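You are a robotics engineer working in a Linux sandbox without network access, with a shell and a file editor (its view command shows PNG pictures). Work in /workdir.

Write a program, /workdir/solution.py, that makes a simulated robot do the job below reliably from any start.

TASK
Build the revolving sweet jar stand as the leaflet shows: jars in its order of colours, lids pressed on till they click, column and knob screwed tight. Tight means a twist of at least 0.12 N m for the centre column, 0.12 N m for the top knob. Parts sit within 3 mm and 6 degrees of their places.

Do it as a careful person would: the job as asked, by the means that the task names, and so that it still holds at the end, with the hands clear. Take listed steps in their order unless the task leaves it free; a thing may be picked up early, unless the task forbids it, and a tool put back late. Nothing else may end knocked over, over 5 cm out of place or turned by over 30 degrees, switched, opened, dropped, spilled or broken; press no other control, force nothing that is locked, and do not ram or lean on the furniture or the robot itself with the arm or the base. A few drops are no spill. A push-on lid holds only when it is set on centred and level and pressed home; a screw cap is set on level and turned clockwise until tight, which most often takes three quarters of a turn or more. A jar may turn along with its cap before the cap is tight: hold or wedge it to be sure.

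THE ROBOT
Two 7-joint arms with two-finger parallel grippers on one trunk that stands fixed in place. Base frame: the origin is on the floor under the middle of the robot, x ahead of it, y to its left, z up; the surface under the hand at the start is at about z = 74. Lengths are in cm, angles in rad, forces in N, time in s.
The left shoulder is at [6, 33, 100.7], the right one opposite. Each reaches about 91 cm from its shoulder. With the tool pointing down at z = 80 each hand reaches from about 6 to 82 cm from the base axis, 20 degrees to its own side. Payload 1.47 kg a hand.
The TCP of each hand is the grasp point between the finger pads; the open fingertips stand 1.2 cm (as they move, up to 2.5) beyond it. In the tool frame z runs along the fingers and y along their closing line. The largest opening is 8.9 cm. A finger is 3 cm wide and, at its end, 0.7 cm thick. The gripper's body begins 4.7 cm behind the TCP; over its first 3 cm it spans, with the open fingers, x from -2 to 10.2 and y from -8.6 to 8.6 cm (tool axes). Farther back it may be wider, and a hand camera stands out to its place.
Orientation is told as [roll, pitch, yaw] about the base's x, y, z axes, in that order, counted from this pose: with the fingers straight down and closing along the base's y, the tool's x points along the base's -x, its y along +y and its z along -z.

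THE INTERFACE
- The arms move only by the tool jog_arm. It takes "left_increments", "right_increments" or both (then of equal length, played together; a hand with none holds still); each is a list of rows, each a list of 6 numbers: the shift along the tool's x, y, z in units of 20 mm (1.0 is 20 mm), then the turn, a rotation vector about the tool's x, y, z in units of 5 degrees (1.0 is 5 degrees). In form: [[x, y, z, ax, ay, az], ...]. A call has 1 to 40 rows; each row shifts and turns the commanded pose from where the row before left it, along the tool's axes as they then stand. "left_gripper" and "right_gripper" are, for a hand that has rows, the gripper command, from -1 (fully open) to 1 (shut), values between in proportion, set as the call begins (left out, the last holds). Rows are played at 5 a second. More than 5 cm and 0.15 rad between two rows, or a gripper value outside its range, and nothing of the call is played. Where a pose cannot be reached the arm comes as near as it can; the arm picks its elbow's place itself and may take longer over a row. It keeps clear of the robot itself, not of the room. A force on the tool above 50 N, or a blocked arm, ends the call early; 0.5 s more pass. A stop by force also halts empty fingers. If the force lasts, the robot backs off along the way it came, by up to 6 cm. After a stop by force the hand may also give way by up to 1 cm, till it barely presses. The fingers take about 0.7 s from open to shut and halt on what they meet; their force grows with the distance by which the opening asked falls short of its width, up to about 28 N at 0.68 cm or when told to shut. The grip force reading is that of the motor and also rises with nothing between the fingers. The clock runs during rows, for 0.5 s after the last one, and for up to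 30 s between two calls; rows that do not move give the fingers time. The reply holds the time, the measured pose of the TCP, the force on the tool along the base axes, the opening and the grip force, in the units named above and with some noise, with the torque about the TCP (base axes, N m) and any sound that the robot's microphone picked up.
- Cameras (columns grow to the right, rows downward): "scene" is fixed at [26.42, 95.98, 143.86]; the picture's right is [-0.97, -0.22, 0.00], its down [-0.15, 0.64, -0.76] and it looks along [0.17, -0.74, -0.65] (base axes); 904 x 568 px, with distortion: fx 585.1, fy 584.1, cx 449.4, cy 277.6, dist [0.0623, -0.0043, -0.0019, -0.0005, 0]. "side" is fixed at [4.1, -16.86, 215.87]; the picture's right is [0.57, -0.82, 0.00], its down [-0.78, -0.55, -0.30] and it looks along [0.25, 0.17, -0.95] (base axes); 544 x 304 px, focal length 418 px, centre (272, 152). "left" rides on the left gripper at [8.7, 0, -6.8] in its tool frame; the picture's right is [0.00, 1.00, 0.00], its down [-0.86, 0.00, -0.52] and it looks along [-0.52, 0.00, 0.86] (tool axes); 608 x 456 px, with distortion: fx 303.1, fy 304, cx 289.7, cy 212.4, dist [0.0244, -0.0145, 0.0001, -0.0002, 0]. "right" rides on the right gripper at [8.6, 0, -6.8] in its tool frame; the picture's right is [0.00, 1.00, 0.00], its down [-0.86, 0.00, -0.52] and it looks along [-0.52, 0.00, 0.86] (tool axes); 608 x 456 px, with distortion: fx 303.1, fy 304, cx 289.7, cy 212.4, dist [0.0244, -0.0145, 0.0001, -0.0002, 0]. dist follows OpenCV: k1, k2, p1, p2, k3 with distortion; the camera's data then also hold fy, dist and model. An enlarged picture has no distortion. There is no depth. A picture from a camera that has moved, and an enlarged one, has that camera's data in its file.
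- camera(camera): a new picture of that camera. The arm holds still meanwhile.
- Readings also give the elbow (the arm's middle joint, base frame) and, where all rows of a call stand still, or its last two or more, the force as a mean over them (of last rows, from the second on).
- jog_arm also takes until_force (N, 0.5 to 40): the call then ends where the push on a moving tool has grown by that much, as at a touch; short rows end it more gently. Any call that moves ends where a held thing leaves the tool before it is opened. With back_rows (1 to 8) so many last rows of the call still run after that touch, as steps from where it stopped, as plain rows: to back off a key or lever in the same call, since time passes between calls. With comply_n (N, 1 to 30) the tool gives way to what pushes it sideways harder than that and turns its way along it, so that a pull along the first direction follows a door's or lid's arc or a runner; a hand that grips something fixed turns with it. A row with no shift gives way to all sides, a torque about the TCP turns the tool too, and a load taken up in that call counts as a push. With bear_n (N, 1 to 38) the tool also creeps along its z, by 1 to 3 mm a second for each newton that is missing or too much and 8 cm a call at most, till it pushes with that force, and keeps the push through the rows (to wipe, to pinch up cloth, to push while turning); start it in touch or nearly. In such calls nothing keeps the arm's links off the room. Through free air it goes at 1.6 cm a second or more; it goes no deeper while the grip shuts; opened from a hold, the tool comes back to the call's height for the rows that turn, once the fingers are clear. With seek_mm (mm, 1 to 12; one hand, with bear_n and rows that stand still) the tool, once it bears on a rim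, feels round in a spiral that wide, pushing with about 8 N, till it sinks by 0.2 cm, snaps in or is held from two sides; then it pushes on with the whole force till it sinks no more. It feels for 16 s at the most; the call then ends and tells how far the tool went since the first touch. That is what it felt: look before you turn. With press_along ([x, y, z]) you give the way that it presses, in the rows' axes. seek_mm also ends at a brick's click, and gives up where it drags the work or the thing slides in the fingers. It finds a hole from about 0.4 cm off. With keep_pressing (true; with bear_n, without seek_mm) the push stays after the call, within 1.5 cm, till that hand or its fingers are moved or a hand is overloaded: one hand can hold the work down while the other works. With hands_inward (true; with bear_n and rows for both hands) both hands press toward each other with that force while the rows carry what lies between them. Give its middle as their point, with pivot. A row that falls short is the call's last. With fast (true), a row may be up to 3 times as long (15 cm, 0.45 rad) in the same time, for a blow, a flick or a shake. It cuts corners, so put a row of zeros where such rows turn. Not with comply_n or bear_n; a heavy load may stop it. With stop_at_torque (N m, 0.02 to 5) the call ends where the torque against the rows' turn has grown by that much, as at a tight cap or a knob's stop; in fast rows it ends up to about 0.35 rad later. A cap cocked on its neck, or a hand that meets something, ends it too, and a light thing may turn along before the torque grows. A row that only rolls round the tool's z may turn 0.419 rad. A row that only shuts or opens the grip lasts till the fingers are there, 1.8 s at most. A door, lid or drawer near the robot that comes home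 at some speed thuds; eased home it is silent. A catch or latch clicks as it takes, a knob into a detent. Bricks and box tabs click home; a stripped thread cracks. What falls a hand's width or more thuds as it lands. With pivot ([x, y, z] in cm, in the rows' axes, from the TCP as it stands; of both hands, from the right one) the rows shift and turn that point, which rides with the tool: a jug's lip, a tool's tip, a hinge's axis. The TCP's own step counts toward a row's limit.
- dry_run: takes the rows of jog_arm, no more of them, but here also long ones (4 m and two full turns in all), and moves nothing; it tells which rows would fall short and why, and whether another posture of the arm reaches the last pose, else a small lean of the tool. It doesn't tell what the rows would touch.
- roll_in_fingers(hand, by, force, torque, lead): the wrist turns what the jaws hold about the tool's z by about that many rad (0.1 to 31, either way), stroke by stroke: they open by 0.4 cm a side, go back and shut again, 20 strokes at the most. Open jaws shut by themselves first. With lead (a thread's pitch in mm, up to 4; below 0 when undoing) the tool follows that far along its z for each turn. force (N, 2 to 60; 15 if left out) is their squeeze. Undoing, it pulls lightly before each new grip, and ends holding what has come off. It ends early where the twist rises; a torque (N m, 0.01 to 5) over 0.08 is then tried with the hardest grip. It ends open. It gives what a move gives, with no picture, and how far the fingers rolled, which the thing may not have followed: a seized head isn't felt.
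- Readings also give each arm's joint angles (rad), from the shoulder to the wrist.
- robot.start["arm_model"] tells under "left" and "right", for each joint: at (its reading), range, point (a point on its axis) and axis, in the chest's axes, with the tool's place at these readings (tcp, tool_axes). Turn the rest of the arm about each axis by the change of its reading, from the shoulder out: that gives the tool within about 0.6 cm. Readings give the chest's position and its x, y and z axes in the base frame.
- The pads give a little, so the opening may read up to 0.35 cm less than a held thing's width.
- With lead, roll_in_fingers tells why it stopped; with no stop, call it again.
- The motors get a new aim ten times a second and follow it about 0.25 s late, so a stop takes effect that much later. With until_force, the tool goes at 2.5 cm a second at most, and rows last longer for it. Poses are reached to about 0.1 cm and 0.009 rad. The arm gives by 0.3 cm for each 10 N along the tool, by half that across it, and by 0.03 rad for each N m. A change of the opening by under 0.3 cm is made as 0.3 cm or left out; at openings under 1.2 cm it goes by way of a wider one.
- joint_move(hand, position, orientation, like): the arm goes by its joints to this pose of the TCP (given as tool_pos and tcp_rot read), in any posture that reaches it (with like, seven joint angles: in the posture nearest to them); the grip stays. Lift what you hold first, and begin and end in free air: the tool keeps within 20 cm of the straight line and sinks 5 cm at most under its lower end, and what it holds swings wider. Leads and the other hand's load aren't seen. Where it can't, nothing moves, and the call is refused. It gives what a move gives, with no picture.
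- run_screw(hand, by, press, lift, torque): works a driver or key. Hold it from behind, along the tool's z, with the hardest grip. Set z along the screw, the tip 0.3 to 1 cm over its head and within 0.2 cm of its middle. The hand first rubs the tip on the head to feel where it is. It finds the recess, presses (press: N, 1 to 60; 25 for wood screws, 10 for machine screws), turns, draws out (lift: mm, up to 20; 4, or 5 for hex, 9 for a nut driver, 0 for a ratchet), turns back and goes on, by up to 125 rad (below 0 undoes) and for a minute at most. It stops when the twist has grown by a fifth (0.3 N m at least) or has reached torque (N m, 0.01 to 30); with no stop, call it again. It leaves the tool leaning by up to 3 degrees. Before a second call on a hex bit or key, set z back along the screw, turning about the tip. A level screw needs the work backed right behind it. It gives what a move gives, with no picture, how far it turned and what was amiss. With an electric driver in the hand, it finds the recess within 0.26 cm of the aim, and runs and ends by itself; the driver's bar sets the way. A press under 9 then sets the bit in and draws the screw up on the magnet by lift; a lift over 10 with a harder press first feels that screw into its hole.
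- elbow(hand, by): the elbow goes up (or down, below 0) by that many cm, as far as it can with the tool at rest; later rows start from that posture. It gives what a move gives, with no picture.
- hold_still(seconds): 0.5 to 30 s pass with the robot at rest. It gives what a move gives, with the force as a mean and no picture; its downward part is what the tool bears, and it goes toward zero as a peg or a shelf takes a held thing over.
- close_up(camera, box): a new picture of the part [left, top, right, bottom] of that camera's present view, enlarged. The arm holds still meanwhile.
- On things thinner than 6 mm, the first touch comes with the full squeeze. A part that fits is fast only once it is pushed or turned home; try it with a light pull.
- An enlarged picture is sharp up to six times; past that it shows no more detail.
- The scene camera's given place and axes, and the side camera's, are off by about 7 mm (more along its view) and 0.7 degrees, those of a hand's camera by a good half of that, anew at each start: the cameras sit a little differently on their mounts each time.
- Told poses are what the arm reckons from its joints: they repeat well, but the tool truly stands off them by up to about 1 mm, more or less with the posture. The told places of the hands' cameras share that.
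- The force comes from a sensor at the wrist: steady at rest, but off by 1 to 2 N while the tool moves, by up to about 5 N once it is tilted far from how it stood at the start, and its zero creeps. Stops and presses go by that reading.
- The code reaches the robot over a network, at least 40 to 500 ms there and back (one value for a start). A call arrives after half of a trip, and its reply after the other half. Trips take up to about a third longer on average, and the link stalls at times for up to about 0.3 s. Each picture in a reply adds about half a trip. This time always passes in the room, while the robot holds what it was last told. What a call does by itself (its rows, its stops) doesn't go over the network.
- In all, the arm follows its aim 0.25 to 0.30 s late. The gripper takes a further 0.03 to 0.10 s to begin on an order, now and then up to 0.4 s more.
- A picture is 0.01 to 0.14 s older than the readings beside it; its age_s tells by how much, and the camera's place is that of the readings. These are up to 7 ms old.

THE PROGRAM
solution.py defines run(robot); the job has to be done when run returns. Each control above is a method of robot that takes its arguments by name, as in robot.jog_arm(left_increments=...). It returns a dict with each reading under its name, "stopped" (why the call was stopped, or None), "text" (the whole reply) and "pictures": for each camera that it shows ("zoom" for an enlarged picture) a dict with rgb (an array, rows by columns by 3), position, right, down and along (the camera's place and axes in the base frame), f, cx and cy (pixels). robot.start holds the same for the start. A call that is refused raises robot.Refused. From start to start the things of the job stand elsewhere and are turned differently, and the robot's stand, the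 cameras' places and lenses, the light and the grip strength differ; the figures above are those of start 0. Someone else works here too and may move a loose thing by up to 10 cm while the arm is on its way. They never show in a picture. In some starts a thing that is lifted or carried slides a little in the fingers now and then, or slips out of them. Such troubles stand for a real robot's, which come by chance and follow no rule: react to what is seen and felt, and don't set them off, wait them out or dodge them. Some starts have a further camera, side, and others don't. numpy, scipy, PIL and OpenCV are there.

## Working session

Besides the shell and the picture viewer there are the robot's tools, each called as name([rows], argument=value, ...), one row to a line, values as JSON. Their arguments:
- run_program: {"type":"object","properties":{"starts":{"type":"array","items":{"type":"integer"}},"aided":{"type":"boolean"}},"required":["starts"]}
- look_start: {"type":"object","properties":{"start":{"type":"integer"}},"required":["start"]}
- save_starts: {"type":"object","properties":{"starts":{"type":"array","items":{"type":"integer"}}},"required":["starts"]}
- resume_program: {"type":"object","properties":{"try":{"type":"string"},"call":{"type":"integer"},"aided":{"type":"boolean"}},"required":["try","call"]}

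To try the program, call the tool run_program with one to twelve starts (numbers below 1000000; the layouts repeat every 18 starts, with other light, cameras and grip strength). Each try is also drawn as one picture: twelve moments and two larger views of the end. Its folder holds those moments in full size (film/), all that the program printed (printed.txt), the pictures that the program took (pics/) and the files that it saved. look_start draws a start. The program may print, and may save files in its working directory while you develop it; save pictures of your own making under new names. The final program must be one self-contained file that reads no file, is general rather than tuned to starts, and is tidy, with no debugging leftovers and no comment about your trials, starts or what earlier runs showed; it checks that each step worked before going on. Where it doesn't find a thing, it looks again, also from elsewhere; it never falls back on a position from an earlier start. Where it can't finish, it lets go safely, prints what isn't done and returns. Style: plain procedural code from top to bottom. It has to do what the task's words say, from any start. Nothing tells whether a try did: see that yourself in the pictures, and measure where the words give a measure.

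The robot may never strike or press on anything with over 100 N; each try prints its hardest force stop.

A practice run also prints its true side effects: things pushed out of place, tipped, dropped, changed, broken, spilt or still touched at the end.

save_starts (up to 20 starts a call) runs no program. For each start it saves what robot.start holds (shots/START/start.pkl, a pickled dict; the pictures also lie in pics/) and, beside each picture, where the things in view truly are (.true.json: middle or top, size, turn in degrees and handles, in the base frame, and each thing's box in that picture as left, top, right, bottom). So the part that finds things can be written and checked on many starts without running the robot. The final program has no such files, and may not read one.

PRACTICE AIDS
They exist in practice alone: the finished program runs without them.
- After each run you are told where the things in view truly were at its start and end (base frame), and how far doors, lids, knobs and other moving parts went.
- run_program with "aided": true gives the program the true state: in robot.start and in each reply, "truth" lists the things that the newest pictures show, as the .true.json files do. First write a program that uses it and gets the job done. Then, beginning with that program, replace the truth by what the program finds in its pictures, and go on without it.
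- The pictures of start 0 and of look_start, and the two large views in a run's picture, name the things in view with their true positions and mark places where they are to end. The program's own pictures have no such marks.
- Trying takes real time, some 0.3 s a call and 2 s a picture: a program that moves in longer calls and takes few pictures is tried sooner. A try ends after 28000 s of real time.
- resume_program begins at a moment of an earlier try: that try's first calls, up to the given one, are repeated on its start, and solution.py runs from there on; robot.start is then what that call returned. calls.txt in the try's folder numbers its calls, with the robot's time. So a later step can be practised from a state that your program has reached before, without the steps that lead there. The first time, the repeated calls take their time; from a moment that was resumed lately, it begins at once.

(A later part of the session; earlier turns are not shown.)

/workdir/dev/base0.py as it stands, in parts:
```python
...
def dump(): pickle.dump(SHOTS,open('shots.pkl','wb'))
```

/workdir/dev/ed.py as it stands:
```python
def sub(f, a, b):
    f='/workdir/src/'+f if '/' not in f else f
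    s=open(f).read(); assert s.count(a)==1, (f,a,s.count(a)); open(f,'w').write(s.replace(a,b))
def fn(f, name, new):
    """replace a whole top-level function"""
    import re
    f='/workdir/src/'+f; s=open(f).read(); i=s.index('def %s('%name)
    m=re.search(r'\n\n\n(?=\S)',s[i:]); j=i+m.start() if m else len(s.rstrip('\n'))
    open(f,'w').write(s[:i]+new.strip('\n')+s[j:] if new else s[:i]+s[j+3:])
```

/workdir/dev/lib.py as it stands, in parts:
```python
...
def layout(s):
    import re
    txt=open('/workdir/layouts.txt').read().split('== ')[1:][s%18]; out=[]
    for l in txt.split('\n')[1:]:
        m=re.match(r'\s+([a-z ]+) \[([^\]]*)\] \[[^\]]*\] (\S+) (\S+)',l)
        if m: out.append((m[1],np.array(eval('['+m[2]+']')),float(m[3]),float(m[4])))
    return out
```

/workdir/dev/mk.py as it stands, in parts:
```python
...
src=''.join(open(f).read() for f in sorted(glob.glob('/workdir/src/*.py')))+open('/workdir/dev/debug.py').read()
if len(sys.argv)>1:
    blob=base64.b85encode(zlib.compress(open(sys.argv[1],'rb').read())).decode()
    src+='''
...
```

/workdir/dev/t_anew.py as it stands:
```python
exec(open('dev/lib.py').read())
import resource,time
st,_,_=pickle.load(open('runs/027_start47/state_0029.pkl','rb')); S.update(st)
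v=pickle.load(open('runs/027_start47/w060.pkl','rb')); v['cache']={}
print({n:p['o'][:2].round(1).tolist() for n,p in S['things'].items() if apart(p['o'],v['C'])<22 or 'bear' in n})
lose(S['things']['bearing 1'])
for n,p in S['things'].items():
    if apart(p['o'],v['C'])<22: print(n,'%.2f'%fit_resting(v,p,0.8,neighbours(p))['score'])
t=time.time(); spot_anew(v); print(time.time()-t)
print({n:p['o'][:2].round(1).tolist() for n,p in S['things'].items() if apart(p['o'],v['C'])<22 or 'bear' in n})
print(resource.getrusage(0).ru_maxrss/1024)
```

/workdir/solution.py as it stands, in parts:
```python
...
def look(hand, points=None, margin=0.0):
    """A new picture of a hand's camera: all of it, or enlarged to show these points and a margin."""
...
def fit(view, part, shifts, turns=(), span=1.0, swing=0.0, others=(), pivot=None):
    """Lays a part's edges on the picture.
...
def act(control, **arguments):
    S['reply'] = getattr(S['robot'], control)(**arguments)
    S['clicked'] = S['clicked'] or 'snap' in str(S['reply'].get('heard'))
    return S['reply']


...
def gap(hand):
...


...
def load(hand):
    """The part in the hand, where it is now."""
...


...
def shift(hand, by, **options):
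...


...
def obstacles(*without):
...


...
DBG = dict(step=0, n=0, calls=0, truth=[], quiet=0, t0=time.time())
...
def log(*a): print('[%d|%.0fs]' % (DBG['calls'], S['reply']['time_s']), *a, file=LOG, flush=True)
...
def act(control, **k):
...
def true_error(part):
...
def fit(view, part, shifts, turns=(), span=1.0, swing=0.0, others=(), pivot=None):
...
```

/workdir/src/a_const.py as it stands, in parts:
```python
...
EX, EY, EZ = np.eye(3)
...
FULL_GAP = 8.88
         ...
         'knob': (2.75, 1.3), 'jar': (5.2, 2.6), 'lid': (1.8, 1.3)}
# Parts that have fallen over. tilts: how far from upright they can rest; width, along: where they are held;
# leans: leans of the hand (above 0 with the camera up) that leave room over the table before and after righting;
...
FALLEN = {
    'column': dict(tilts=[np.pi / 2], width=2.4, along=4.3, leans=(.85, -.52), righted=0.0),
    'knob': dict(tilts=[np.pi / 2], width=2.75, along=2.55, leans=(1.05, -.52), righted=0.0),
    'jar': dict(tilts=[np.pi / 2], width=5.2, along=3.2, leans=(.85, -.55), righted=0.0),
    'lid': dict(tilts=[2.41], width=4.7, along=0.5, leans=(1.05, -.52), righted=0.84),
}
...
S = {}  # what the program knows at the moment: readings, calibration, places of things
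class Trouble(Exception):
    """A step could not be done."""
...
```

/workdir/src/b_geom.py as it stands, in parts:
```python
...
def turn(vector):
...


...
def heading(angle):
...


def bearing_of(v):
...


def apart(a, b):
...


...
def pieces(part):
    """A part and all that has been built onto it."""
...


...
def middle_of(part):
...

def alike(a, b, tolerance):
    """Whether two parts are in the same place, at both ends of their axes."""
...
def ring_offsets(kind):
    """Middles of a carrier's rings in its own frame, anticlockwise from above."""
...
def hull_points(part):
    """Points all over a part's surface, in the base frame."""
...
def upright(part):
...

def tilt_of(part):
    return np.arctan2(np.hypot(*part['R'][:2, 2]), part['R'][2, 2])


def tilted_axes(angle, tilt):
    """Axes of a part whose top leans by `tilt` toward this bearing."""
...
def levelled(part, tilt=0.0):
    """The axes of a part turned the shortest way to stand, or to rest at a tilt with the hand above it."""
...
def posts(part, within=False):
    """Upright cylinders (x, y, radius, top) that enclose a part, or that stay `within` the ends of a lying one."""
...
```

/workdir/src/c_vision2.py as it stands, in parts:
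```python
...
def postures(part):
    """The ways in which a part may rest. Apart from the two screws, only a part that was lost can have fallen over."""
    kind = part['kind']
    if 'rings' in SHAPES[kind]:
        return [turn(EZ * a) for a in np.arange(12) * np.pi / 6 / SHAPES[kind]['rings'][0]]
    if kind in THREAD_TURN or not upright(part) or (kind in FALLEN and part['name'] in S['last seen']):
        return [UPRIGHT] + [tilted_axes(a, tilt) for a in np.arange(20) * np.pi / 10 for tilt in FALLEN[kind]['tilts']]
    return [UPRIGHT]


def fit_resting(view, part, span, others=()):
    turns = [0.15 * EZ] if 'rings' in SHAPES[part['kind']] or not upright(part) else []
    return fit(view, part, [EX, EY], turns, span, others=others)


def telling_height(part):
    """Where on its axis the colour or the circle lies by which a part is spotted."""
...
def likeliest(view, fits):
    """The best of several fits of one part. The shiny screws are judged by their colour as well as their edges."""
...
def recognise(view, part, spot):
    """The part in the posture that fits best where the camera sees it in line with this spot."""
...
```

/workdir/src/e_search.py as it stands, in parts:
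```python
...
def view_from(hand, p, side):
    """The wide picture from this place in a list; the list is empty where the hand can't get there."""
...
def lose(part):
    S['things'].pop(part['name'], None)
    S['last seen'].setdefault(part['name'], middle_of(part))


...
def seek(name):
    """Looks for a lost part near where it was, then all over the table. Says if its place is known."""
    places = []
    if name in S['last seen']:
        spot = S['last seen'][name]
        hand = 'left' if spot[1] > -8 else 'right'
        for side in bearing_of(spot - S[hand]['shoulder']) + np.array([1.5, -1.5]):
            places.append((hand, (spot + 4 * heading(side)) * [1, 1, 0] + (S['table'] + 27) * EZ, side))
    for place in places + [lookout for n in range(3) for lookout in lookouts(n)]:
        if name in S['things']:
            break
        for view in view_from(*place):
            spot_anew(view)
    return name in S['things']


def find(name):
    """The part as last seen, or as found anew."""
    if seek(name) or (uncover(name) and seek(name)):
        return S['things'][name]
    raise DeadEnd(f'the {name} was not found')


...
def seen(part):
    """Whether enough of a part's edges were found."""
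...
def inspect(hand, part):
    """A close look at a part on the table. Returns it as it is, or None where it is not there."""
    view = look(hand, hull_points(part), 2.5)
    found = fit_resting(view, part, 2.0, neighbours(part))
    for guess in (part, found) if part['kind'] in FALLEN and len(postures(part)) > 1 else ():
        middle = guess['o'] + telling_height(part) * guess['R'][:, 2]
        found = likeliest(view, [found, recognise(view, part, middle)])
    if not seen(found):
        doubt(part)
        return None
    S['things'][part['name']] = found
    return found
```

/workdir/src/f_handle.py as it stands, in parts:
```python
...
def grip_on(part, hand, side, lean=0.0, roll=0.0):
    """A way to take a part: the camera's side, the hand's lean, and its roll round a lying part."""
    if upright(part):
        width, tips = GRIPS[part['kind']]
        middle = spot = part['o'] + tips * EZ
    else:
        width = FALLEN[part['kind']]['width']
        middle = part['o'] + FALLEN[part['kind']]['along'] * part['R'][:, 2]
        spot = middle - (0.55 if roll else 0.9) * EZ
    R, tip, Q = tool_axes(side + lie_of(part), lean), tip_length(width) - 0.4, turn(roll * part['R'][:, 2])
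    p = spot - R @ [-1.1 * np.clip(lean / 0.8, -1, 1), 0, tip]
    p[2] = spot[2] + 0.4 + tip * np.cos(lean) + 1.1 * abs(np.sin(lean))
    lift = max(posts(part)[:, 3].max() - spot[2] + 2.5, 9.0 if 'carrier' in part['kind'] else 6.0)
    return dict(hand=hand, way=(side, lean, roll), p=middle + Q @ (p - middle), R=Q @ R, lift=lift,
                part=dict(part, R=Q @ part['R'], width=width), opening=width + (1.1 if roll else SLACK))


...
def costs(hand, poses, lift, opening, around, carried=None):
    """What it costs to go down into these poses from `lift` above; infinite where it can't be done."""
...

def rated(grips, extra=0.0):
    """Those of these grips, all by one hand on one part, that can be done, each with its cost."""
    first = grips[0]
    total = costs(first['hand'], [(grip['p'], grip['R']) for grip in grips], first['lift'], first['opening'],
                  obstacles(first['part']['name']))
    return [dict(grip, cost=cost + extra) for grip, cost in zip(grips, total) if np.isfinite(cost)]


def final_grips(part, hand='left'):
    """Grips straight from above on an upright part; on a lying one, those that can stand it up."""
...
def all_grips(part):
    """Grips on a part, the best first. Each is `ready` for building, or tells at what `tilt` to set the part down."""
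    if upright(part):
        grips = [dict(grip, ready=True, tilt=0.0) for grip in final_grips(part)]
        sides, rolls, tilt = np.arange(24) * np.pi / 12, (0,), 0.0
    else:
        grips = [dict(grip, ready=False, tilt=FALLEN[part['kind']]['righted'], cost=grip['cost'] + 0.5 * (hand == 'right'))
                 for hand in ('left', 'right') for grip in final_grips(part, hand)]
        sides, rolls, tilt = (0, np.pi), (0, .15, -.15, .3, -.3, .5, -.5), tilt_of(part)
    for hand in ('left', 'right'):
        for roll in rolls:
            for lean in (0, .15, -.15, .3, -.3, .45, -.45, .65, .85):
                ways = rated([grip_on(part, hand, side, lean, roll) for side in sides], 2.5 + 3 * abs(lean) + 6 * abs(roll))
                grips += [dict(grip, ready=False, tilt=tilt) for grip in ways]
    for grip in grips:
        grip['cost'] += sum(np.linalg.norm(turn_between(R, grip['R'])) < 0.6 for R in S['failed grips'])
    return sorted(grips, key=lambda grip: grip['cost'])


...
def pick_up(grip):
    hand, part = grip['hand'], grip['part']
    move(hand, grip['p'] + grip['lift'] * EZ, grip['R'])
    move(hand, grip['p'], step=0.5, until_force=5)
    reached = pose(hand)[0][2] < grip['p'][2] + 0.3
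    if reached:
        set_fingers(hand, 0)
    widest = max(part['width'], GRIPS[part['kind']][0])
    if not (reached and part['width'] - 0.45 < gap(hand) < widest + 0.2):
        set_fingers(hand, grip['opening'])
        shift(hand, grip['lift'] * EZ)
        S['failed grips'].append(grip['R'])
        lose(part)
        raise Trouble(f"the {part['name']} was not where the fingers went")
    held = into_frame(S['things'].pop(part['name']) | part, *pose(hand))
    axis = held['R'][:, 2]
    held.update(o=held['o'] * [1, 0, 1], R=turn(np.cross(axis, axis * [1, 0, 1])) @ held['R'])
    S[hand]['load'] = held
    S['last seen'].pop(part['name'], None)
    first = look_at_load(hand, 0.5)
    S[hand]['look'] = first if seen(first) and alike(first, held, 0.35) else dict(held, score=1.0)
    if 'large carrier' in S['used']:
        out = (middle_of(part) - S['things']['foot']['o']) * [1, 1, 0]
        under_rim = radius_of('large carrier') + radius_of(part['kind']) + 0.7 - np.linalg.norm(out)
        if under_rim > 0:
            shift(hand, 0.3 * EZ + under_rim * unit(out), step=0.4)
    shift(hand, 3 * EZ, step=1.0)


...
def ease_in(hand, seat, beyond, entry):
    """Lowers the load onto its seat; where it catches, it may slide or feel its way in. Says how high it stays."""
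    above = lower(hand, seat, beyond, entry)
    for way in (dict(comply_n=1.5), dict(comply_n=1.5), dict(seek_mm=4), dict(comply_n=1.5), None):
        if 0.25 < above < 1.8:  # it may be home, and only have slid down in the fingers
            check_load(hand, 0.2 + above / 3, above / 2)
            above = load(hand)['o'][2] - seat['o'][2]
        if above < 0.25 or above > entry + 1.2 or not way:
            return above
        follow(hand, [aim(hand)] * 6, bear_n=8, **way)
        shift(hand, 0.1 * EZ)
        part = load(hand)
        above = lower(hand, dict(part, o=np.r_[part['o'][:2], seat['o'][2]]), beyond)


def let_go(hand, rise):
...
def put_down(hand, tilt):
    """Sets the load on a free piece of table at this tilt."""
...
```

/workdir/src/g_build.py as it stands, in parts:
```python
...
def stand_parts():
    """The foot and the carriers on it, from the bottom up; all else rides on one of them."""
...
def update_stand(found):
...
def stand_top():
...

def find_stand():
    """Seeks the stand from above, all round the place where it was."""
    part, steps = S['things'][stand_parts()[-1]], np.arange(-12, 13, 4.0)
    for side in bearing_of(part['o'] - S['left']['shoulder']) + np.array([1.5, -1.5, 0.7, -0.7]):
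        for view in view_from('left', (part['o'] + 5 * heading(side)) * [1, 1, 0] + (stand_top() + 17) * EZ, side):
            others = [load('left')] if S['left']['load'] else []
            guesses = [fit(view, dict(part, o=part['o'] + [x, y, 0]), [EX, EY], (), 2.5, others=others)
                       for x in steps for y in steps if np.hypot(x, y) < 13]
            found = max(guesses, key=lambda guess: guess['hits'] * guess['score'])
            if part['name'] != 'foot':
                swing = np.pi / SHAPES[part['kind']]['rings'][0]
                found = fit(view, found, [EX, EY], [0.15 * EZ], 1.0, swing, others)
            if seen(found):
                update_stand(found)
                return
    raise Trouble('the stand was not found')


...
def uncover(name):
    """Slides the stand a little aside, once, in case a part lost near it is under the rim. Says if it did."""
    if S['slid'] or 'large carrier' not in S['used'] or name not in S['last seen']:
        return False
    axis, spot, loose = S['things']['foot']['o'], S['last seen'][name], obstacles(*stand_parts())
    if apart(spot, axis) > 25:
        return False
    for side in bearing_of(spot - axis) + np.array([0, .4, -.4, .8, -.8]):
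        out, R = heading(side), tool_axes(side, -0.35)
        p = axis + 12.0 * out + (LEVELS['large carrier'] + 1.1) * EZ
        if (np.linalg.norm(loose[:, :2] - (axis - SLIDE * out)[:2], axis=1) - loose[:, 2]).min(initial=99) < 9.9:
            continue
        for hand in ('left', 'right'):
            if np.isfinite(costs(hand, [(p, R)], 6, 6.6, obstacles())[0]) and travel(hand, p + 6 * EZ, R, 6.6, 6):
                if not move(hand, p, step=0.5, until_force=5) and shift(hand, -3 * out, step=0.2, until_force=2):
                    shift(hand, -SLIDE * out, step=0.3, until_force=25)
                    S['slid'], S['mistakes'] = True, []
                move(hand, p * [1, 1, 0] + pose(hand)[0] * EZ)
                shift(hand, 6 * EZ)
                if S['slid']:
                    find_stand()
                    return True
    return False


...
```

```bash
cd /workdir; python3 - <<'E'
exec(open('dev/ed.py').read())
import re
# one resting tilt per fallen part
s=open('src/a_const.py').read()
s=re.sub(r"tilts=\[([^\]]*)\]",r"tilt=\1",s).replace("tilts: how far from upright they can rest","tilt: how far from upright they rest")
open('src/a_const.py','w').write(s)
sub('c_vision2.py',"[tilted_axes(a, tilt) for a in np.arange(20) * np.pi / 10 for tilt in FALLEN[kind]['tilts']]","[tilted_axes(a, FALLEN[kind]['tilt']) for a in np.arange(20) * np.pi / 10]")
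sub('g_build.py',"""            part = load(hand)
            tilts = [0.0, *FALLEN.get(part['kind'], {}).get('tilts', [])]
            put_down(hand, min(tilts, key=lambda tilt: abs(tilt - tilt_of(part))))
""","""            part = load(hand)
            fallen = FALLEN[part['kind']]['tilt'] if part['kind'] in FALLEN else 0.0
            put_down(hand, fallen if tilt_of(part) > fallen / 2 else 0.0)
""")
sub('b_geom.py','''def tilt_of(part):''','''def bottom_of(part):
    return hull_points(part)[:, 2].min()


def aloft(part):
    """Whether a part rests on something higher than the table."""
    return bottom_of(part) > S['table'] + 0.5


def tilt_of(part):''')
sub('c_vision2.py','''def fit_resting(view, part, span, others=()):
''','''def fit_resting(view, part, span, others=()):
    """Fits a part that keeps its height and tilt on the table, but not where it has landed on the stand."""
    if aloft(part):
        return fit(view, part, [EX, EY, 0.5 * EZ], [0.15 * EX, 0.15 * EY], span, others=others)
''')
sub('e_search.py',"setdefault(part['name'], middle_of(part))","setdefault(part['name'], part)")
sub('e_search.py',"spot = S['last seen'][name]","spot = middle_of(S['last seen'][name])")
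sub('e_search.py',"if seek(name) or (uncover","if seek(name) or seek_on_stand(name) or (uncover")
sub('e_search.py',"""    for guess in (part, found) if part['kind'] in FALLEN and len(postures(part)) > 1 else ():
        middle = guess['o'] + telling_height(part) * guess['R'][:, 2]
        found = likeliest(view, [found, recognise(view, part, middle)])
""","""    if part['kind'] in FALLEN and len(postures(part)) > 1 and not aloft(part):
        middles = [guess['o'] + telling_height(part) * guess['R'][:, 2] for guess in (part, found)]
        found = likeliest(view, [found, *[recognise(view, part, middle) for middle in middles]])
""")
sub('f_handle.py',"middle = spot = part['o'] + tips * EZ","middle = spot = part['o'] + (tips + 1) * part['R'][:, 2] - EZ")
fn('f_handle.py','rated','''def rated(grips, extra=0.0):
    """Those of these grips, all by one hand on one part, that can be done, each with its cost."""
    hand, part, lift, opening = (grips[0][key] for key in ('hand', 'part', 'lift', 'opening'))
    around = obstacles(part['name'])
    around = around[around[:, 3] > bottom_of(part) + 0.5 * aloft(part)]
    total = costs(hand, [(grip['p'], grip['R']) for grip in grips], lift, opening, around)
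    total += [10 * upright(part) * abs(grip['R'][:, 1] @ part['R'][:, 2]) for grip in grips]
    return [dict(grip, cost=cost + extra) for grip, cost in zip(grips, total) if np.isfinite(cost)]
''')
sub('f_handle.py',"dict(grip, ready=True, tilt=0.0)","dict(grip, ready=not aloft(part), tilt=0.0)")
sub('f_handle.py',"    if 'large carrier' in S['used']:\n","    if 'large carrier' in S['used'] and not aloft(part):\n")
fn('g_build.py','find_stand','''def views_over_stand(spot):
    """Wide pictures of a spot on the stand, from one side after another."""
    for side in bearing_of(spot - S['left']['shoulder']) + np.array([1.5, -1.5, 0.7, -0.7]):
        yield from view_from('left', (spot + 5 * heading(side)) * [1, 1, 0] + (stand_top() + 17) * EZ, side)


def clearest(fits):
    return max(fits, key=lambda part: part['hits'] * part['score'])


def find_stand():
    """Seeks the stand from above, all round the place where it was, and sees how its top carrier is turned."""
    part, steps = S['things'][stand_parts()[-1]], np.arange(-12, 13, 4.0)
    count = len(ring_offsets(part['kind']))
    for view in views_over_stand(part['o']):
        others = [load('left')] if S['left']['load'] else []
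        found = clearest([fit(view, dict(part, o=part['o'] + [x, y, 0]), [EX, EY], (), 2.5, others=others)
                          for x in steps for y in steps if np.hypot(x, y) < 13])
        if count:
            turned = [dict(found, R=turn(2 * np.pi * k / count * EZ) @ found['R']) for k in range(count)]
            found = clearest([fit(view, guess, [EX, EY], [0.15 * EZ], 1.0, np.pi / count, others) for guess in turned])
        if seen(found):
            update_stand(found)
            return
    raise Trouble('the stand was not found')


def landings(lost, built):
    """Places on these pieces of the stand where a part that was lost over them may have come to stand."""
    tops = np.vstack([posts(piece) for piece in built])
    for spot in lost['o'][:2] + np.array([(x, y) for x in (-3, 0, 3) for y in (-3, 0, 3)]):
        under = (np.linalg.norm(tops[:, :2] - spot, axis=1) < tops[:, 2] + 1.5) & (tops[:, 3] < lost['o'][2] + 1)
        for level in np.unique(np.round(tops[under, 3])):
            yield dict(lost, o=np.r_[spot, level], R=levelled(lost))


def seek_on_stand(name):
    """Looks whether a part that was lost over the stand has landed on it, about upright. Says if it has."""
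    lost = S['last seen'].get(name)
    if not lost or name == 'foot' or apart(lost['o'], S['things']['foot']['o']) > 13:
        return False
    find_stand()
    built = [piece for whole in stand_parts() for piece in pieces(S['things'][whole])]
    for view in views_over_stand(lost['o']):
        fits = [fit_resting(view, guess, 2.0, built) for guess in landings(lost, built)]
        fits = [part for part in fits if seen(part) and upright(part) and aloft(part)
                and not any(alike(part, other, 1.5) for other in built + S['mistakes'] if other['kind'] == part['kind'])]
        if fits:
            S['things'][name] = clearest(fits)
            return True
    return False
''')
sub('g_build.py',"axis, spot, loose = S['things']['foot']['o'], S['last seen'][name], obstacles","axis, spot, loose = S['things']['foot']['o'], S['last seen'][name]['o'], obstacles")
sub('dev/mk.py',"if len(sys.argv)>1:\n","if len(sys.argv)>2 and sys.argv[1]=='-': src+=open(sys.argv[2]).read()\nelif len(sys.argv)>1:\n")
E
grep "^== " layouts.txt | cut -c1-30 | head -12 | tr '\n' ' '
cat > dev/e18.py <<'E'

# drop experiment
FIRST = {}
for line_ in '''@@'''.split('|'):
    x_, st_ = line_.split(); FIRST[float(x_)] = int(st_)
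_hover_over, _seek, _views = hover_over, seek, views_over_stand
RNG = np.random.default_rng()
def truth_of(tag, kind):
    key = {'large carrier': 'large', 'small carrier': 'small', 'jar': 'sweet jar'}.get(kind, kind)
    f = S['things']['foot']['o']
    log(tag, [(t['name'][:9], np.round(t['centre'] - f, 1).tolist(), t.get('tilt')) for t in DBG['truth'] if key in t['name'] and apart(t['centre'], f) < 20])
def hover_over(seat, height):
    first = FIRST[min(FIRST, key=lambda x: abs(x - S['robot'].start['left_tool_pos'][0]))]
    step = DBG['step'] - 1
    if step < first or DBG.get('dropped') == step: return _hover_over(seat, height)
    DBG['dropped'] = step
    global follow
    plain = follow
    def cut(hand, poses, opening=None, **k):
        global follow
        if hand != 'left': return plain(hand, poses, opening, **k)
        follow = plain
        f = S['things']['foot']['o']
        over = [n for n, (p, R) in enumerate(poses) if apart(p, f) < (9.5 if step > 4 else 7)]
        n = RNG.choice(over + [len(poses) - 1])
        plain(hand, poses[:n + 1])
        kind = load(hand)['kind']
        log('DROP', load(hand)['name'], 'at', load(hand)['o'] - f, 'seat', seat - f)
        act('jog_arm', left_increments=[[0.0] * 6], left_gripper=float(1 - 2 * min(gap(hand) + 2.5, 8.8) / FULL_GAP))
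        part, S[hand]['load'] = load(hand), None
        act('hold_still', seconds=1.5)
        lose(part); DBG['kind'] = kind
        cv2.imwrite('drop%02d.jpg' % step, look('left')['rgb'][:, :, ::-1]); truth_of('LANDED', kind)
        shift('left', 4 * EZ)
        raise Trouble('dropped on purpose')
    follow = cut
    try: _hover_over(seat, height)
    finally: follow = plain
def views_over_stand(spot):
    for v in _views(spot):
        pickle.dump((dict({k: x for k, x in v.items() if k != 'cache'}, truth=DBG['truth']), {k: x for k, x in S.items() if k not in ('robot', 'reply')}), open('over%04d.pkl' % v['call'], 'wb'))
        DBG['quiet'] = 1
        yield v
_seek_on_stand, _find_stand = seek_on_stand, find_stand
def find_stand():
    try: _find_stand()
    finally: DBG['quiet'] = 0
def seek_on_stand(name):
    try: r = _seek_on_stand(name)
    finally: DBG['quiet'] = 0
    p = S['things'].get(name)
    log('ONSTAND', name, r, *([p['o'] - S['things']['foot']['o'], p['R'][:, 2], 'score %.2f hits %.0f' % (p['score'], p['hits']), true_error(p)] if r else []))
    return r
_lookouts = lookouts
def lookouts(n):
    return _lookouts(n) if DBG['step'] <= 1 else list(_lookouts(0))[3:4] if n == 0 else []
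E
python3 - <<'E'
import re
xs=[float(re.match(r'== \d+ \[([\d.]+)',l)[1]) for l in open('/workdir/layouts.txt') if l.startswith('==')]
first={0:2,1:6,2:7,3:8,4:9,5:10,6:14,7:18,8:21,9:5}
s=open('/workdir/dev/e18.py').read().replace('@@','|'.join('%s %d'%(xs[k],v) for k,v in first.items())); open('/workdir/dev/e18.py','w').write(s)
E
python3 dev/mk.py - dev/e18.py; python3 -m pyflakes solution.py 2>/dev/null | head; python3 -c "import ast;ast.parse(open('solution.py').read())"; python3 dev/t_anew.py | tail -2
```

```text
== 0 [47.72, 23.95, 100.04] [0 == 1 [40.94, 21.6, 107.42] [0. == 2 [53.59, 32.61, 102.45] [0 == 3 [38.27, 26.02, 106.36] [0 == 4 [48.22, 35.43, 100.3] [0. == 5 [46.28, 32.9, 105.26] [0. == 6 [39.64, 23.85, 107.91] [0 == 7 [43.6, 15.45, 102.29] [0. == 8 [40.38, 22.59, 109.2] [0. == 9 [41.21, 28.08, 103.14] [0 == 10 [39.35, 24.36, 105.13] [ == 11 [43.17, 16.61, 105.12] [ {'blue jar': [41.3, -10.8], 'lid 5': [39.2, 5.9], 'small carrier': [58.3, -8.6], 'bearing 2': [70.2, 62.7], 'bearing 1': [42.0, -15.9]}
156.39453125
```

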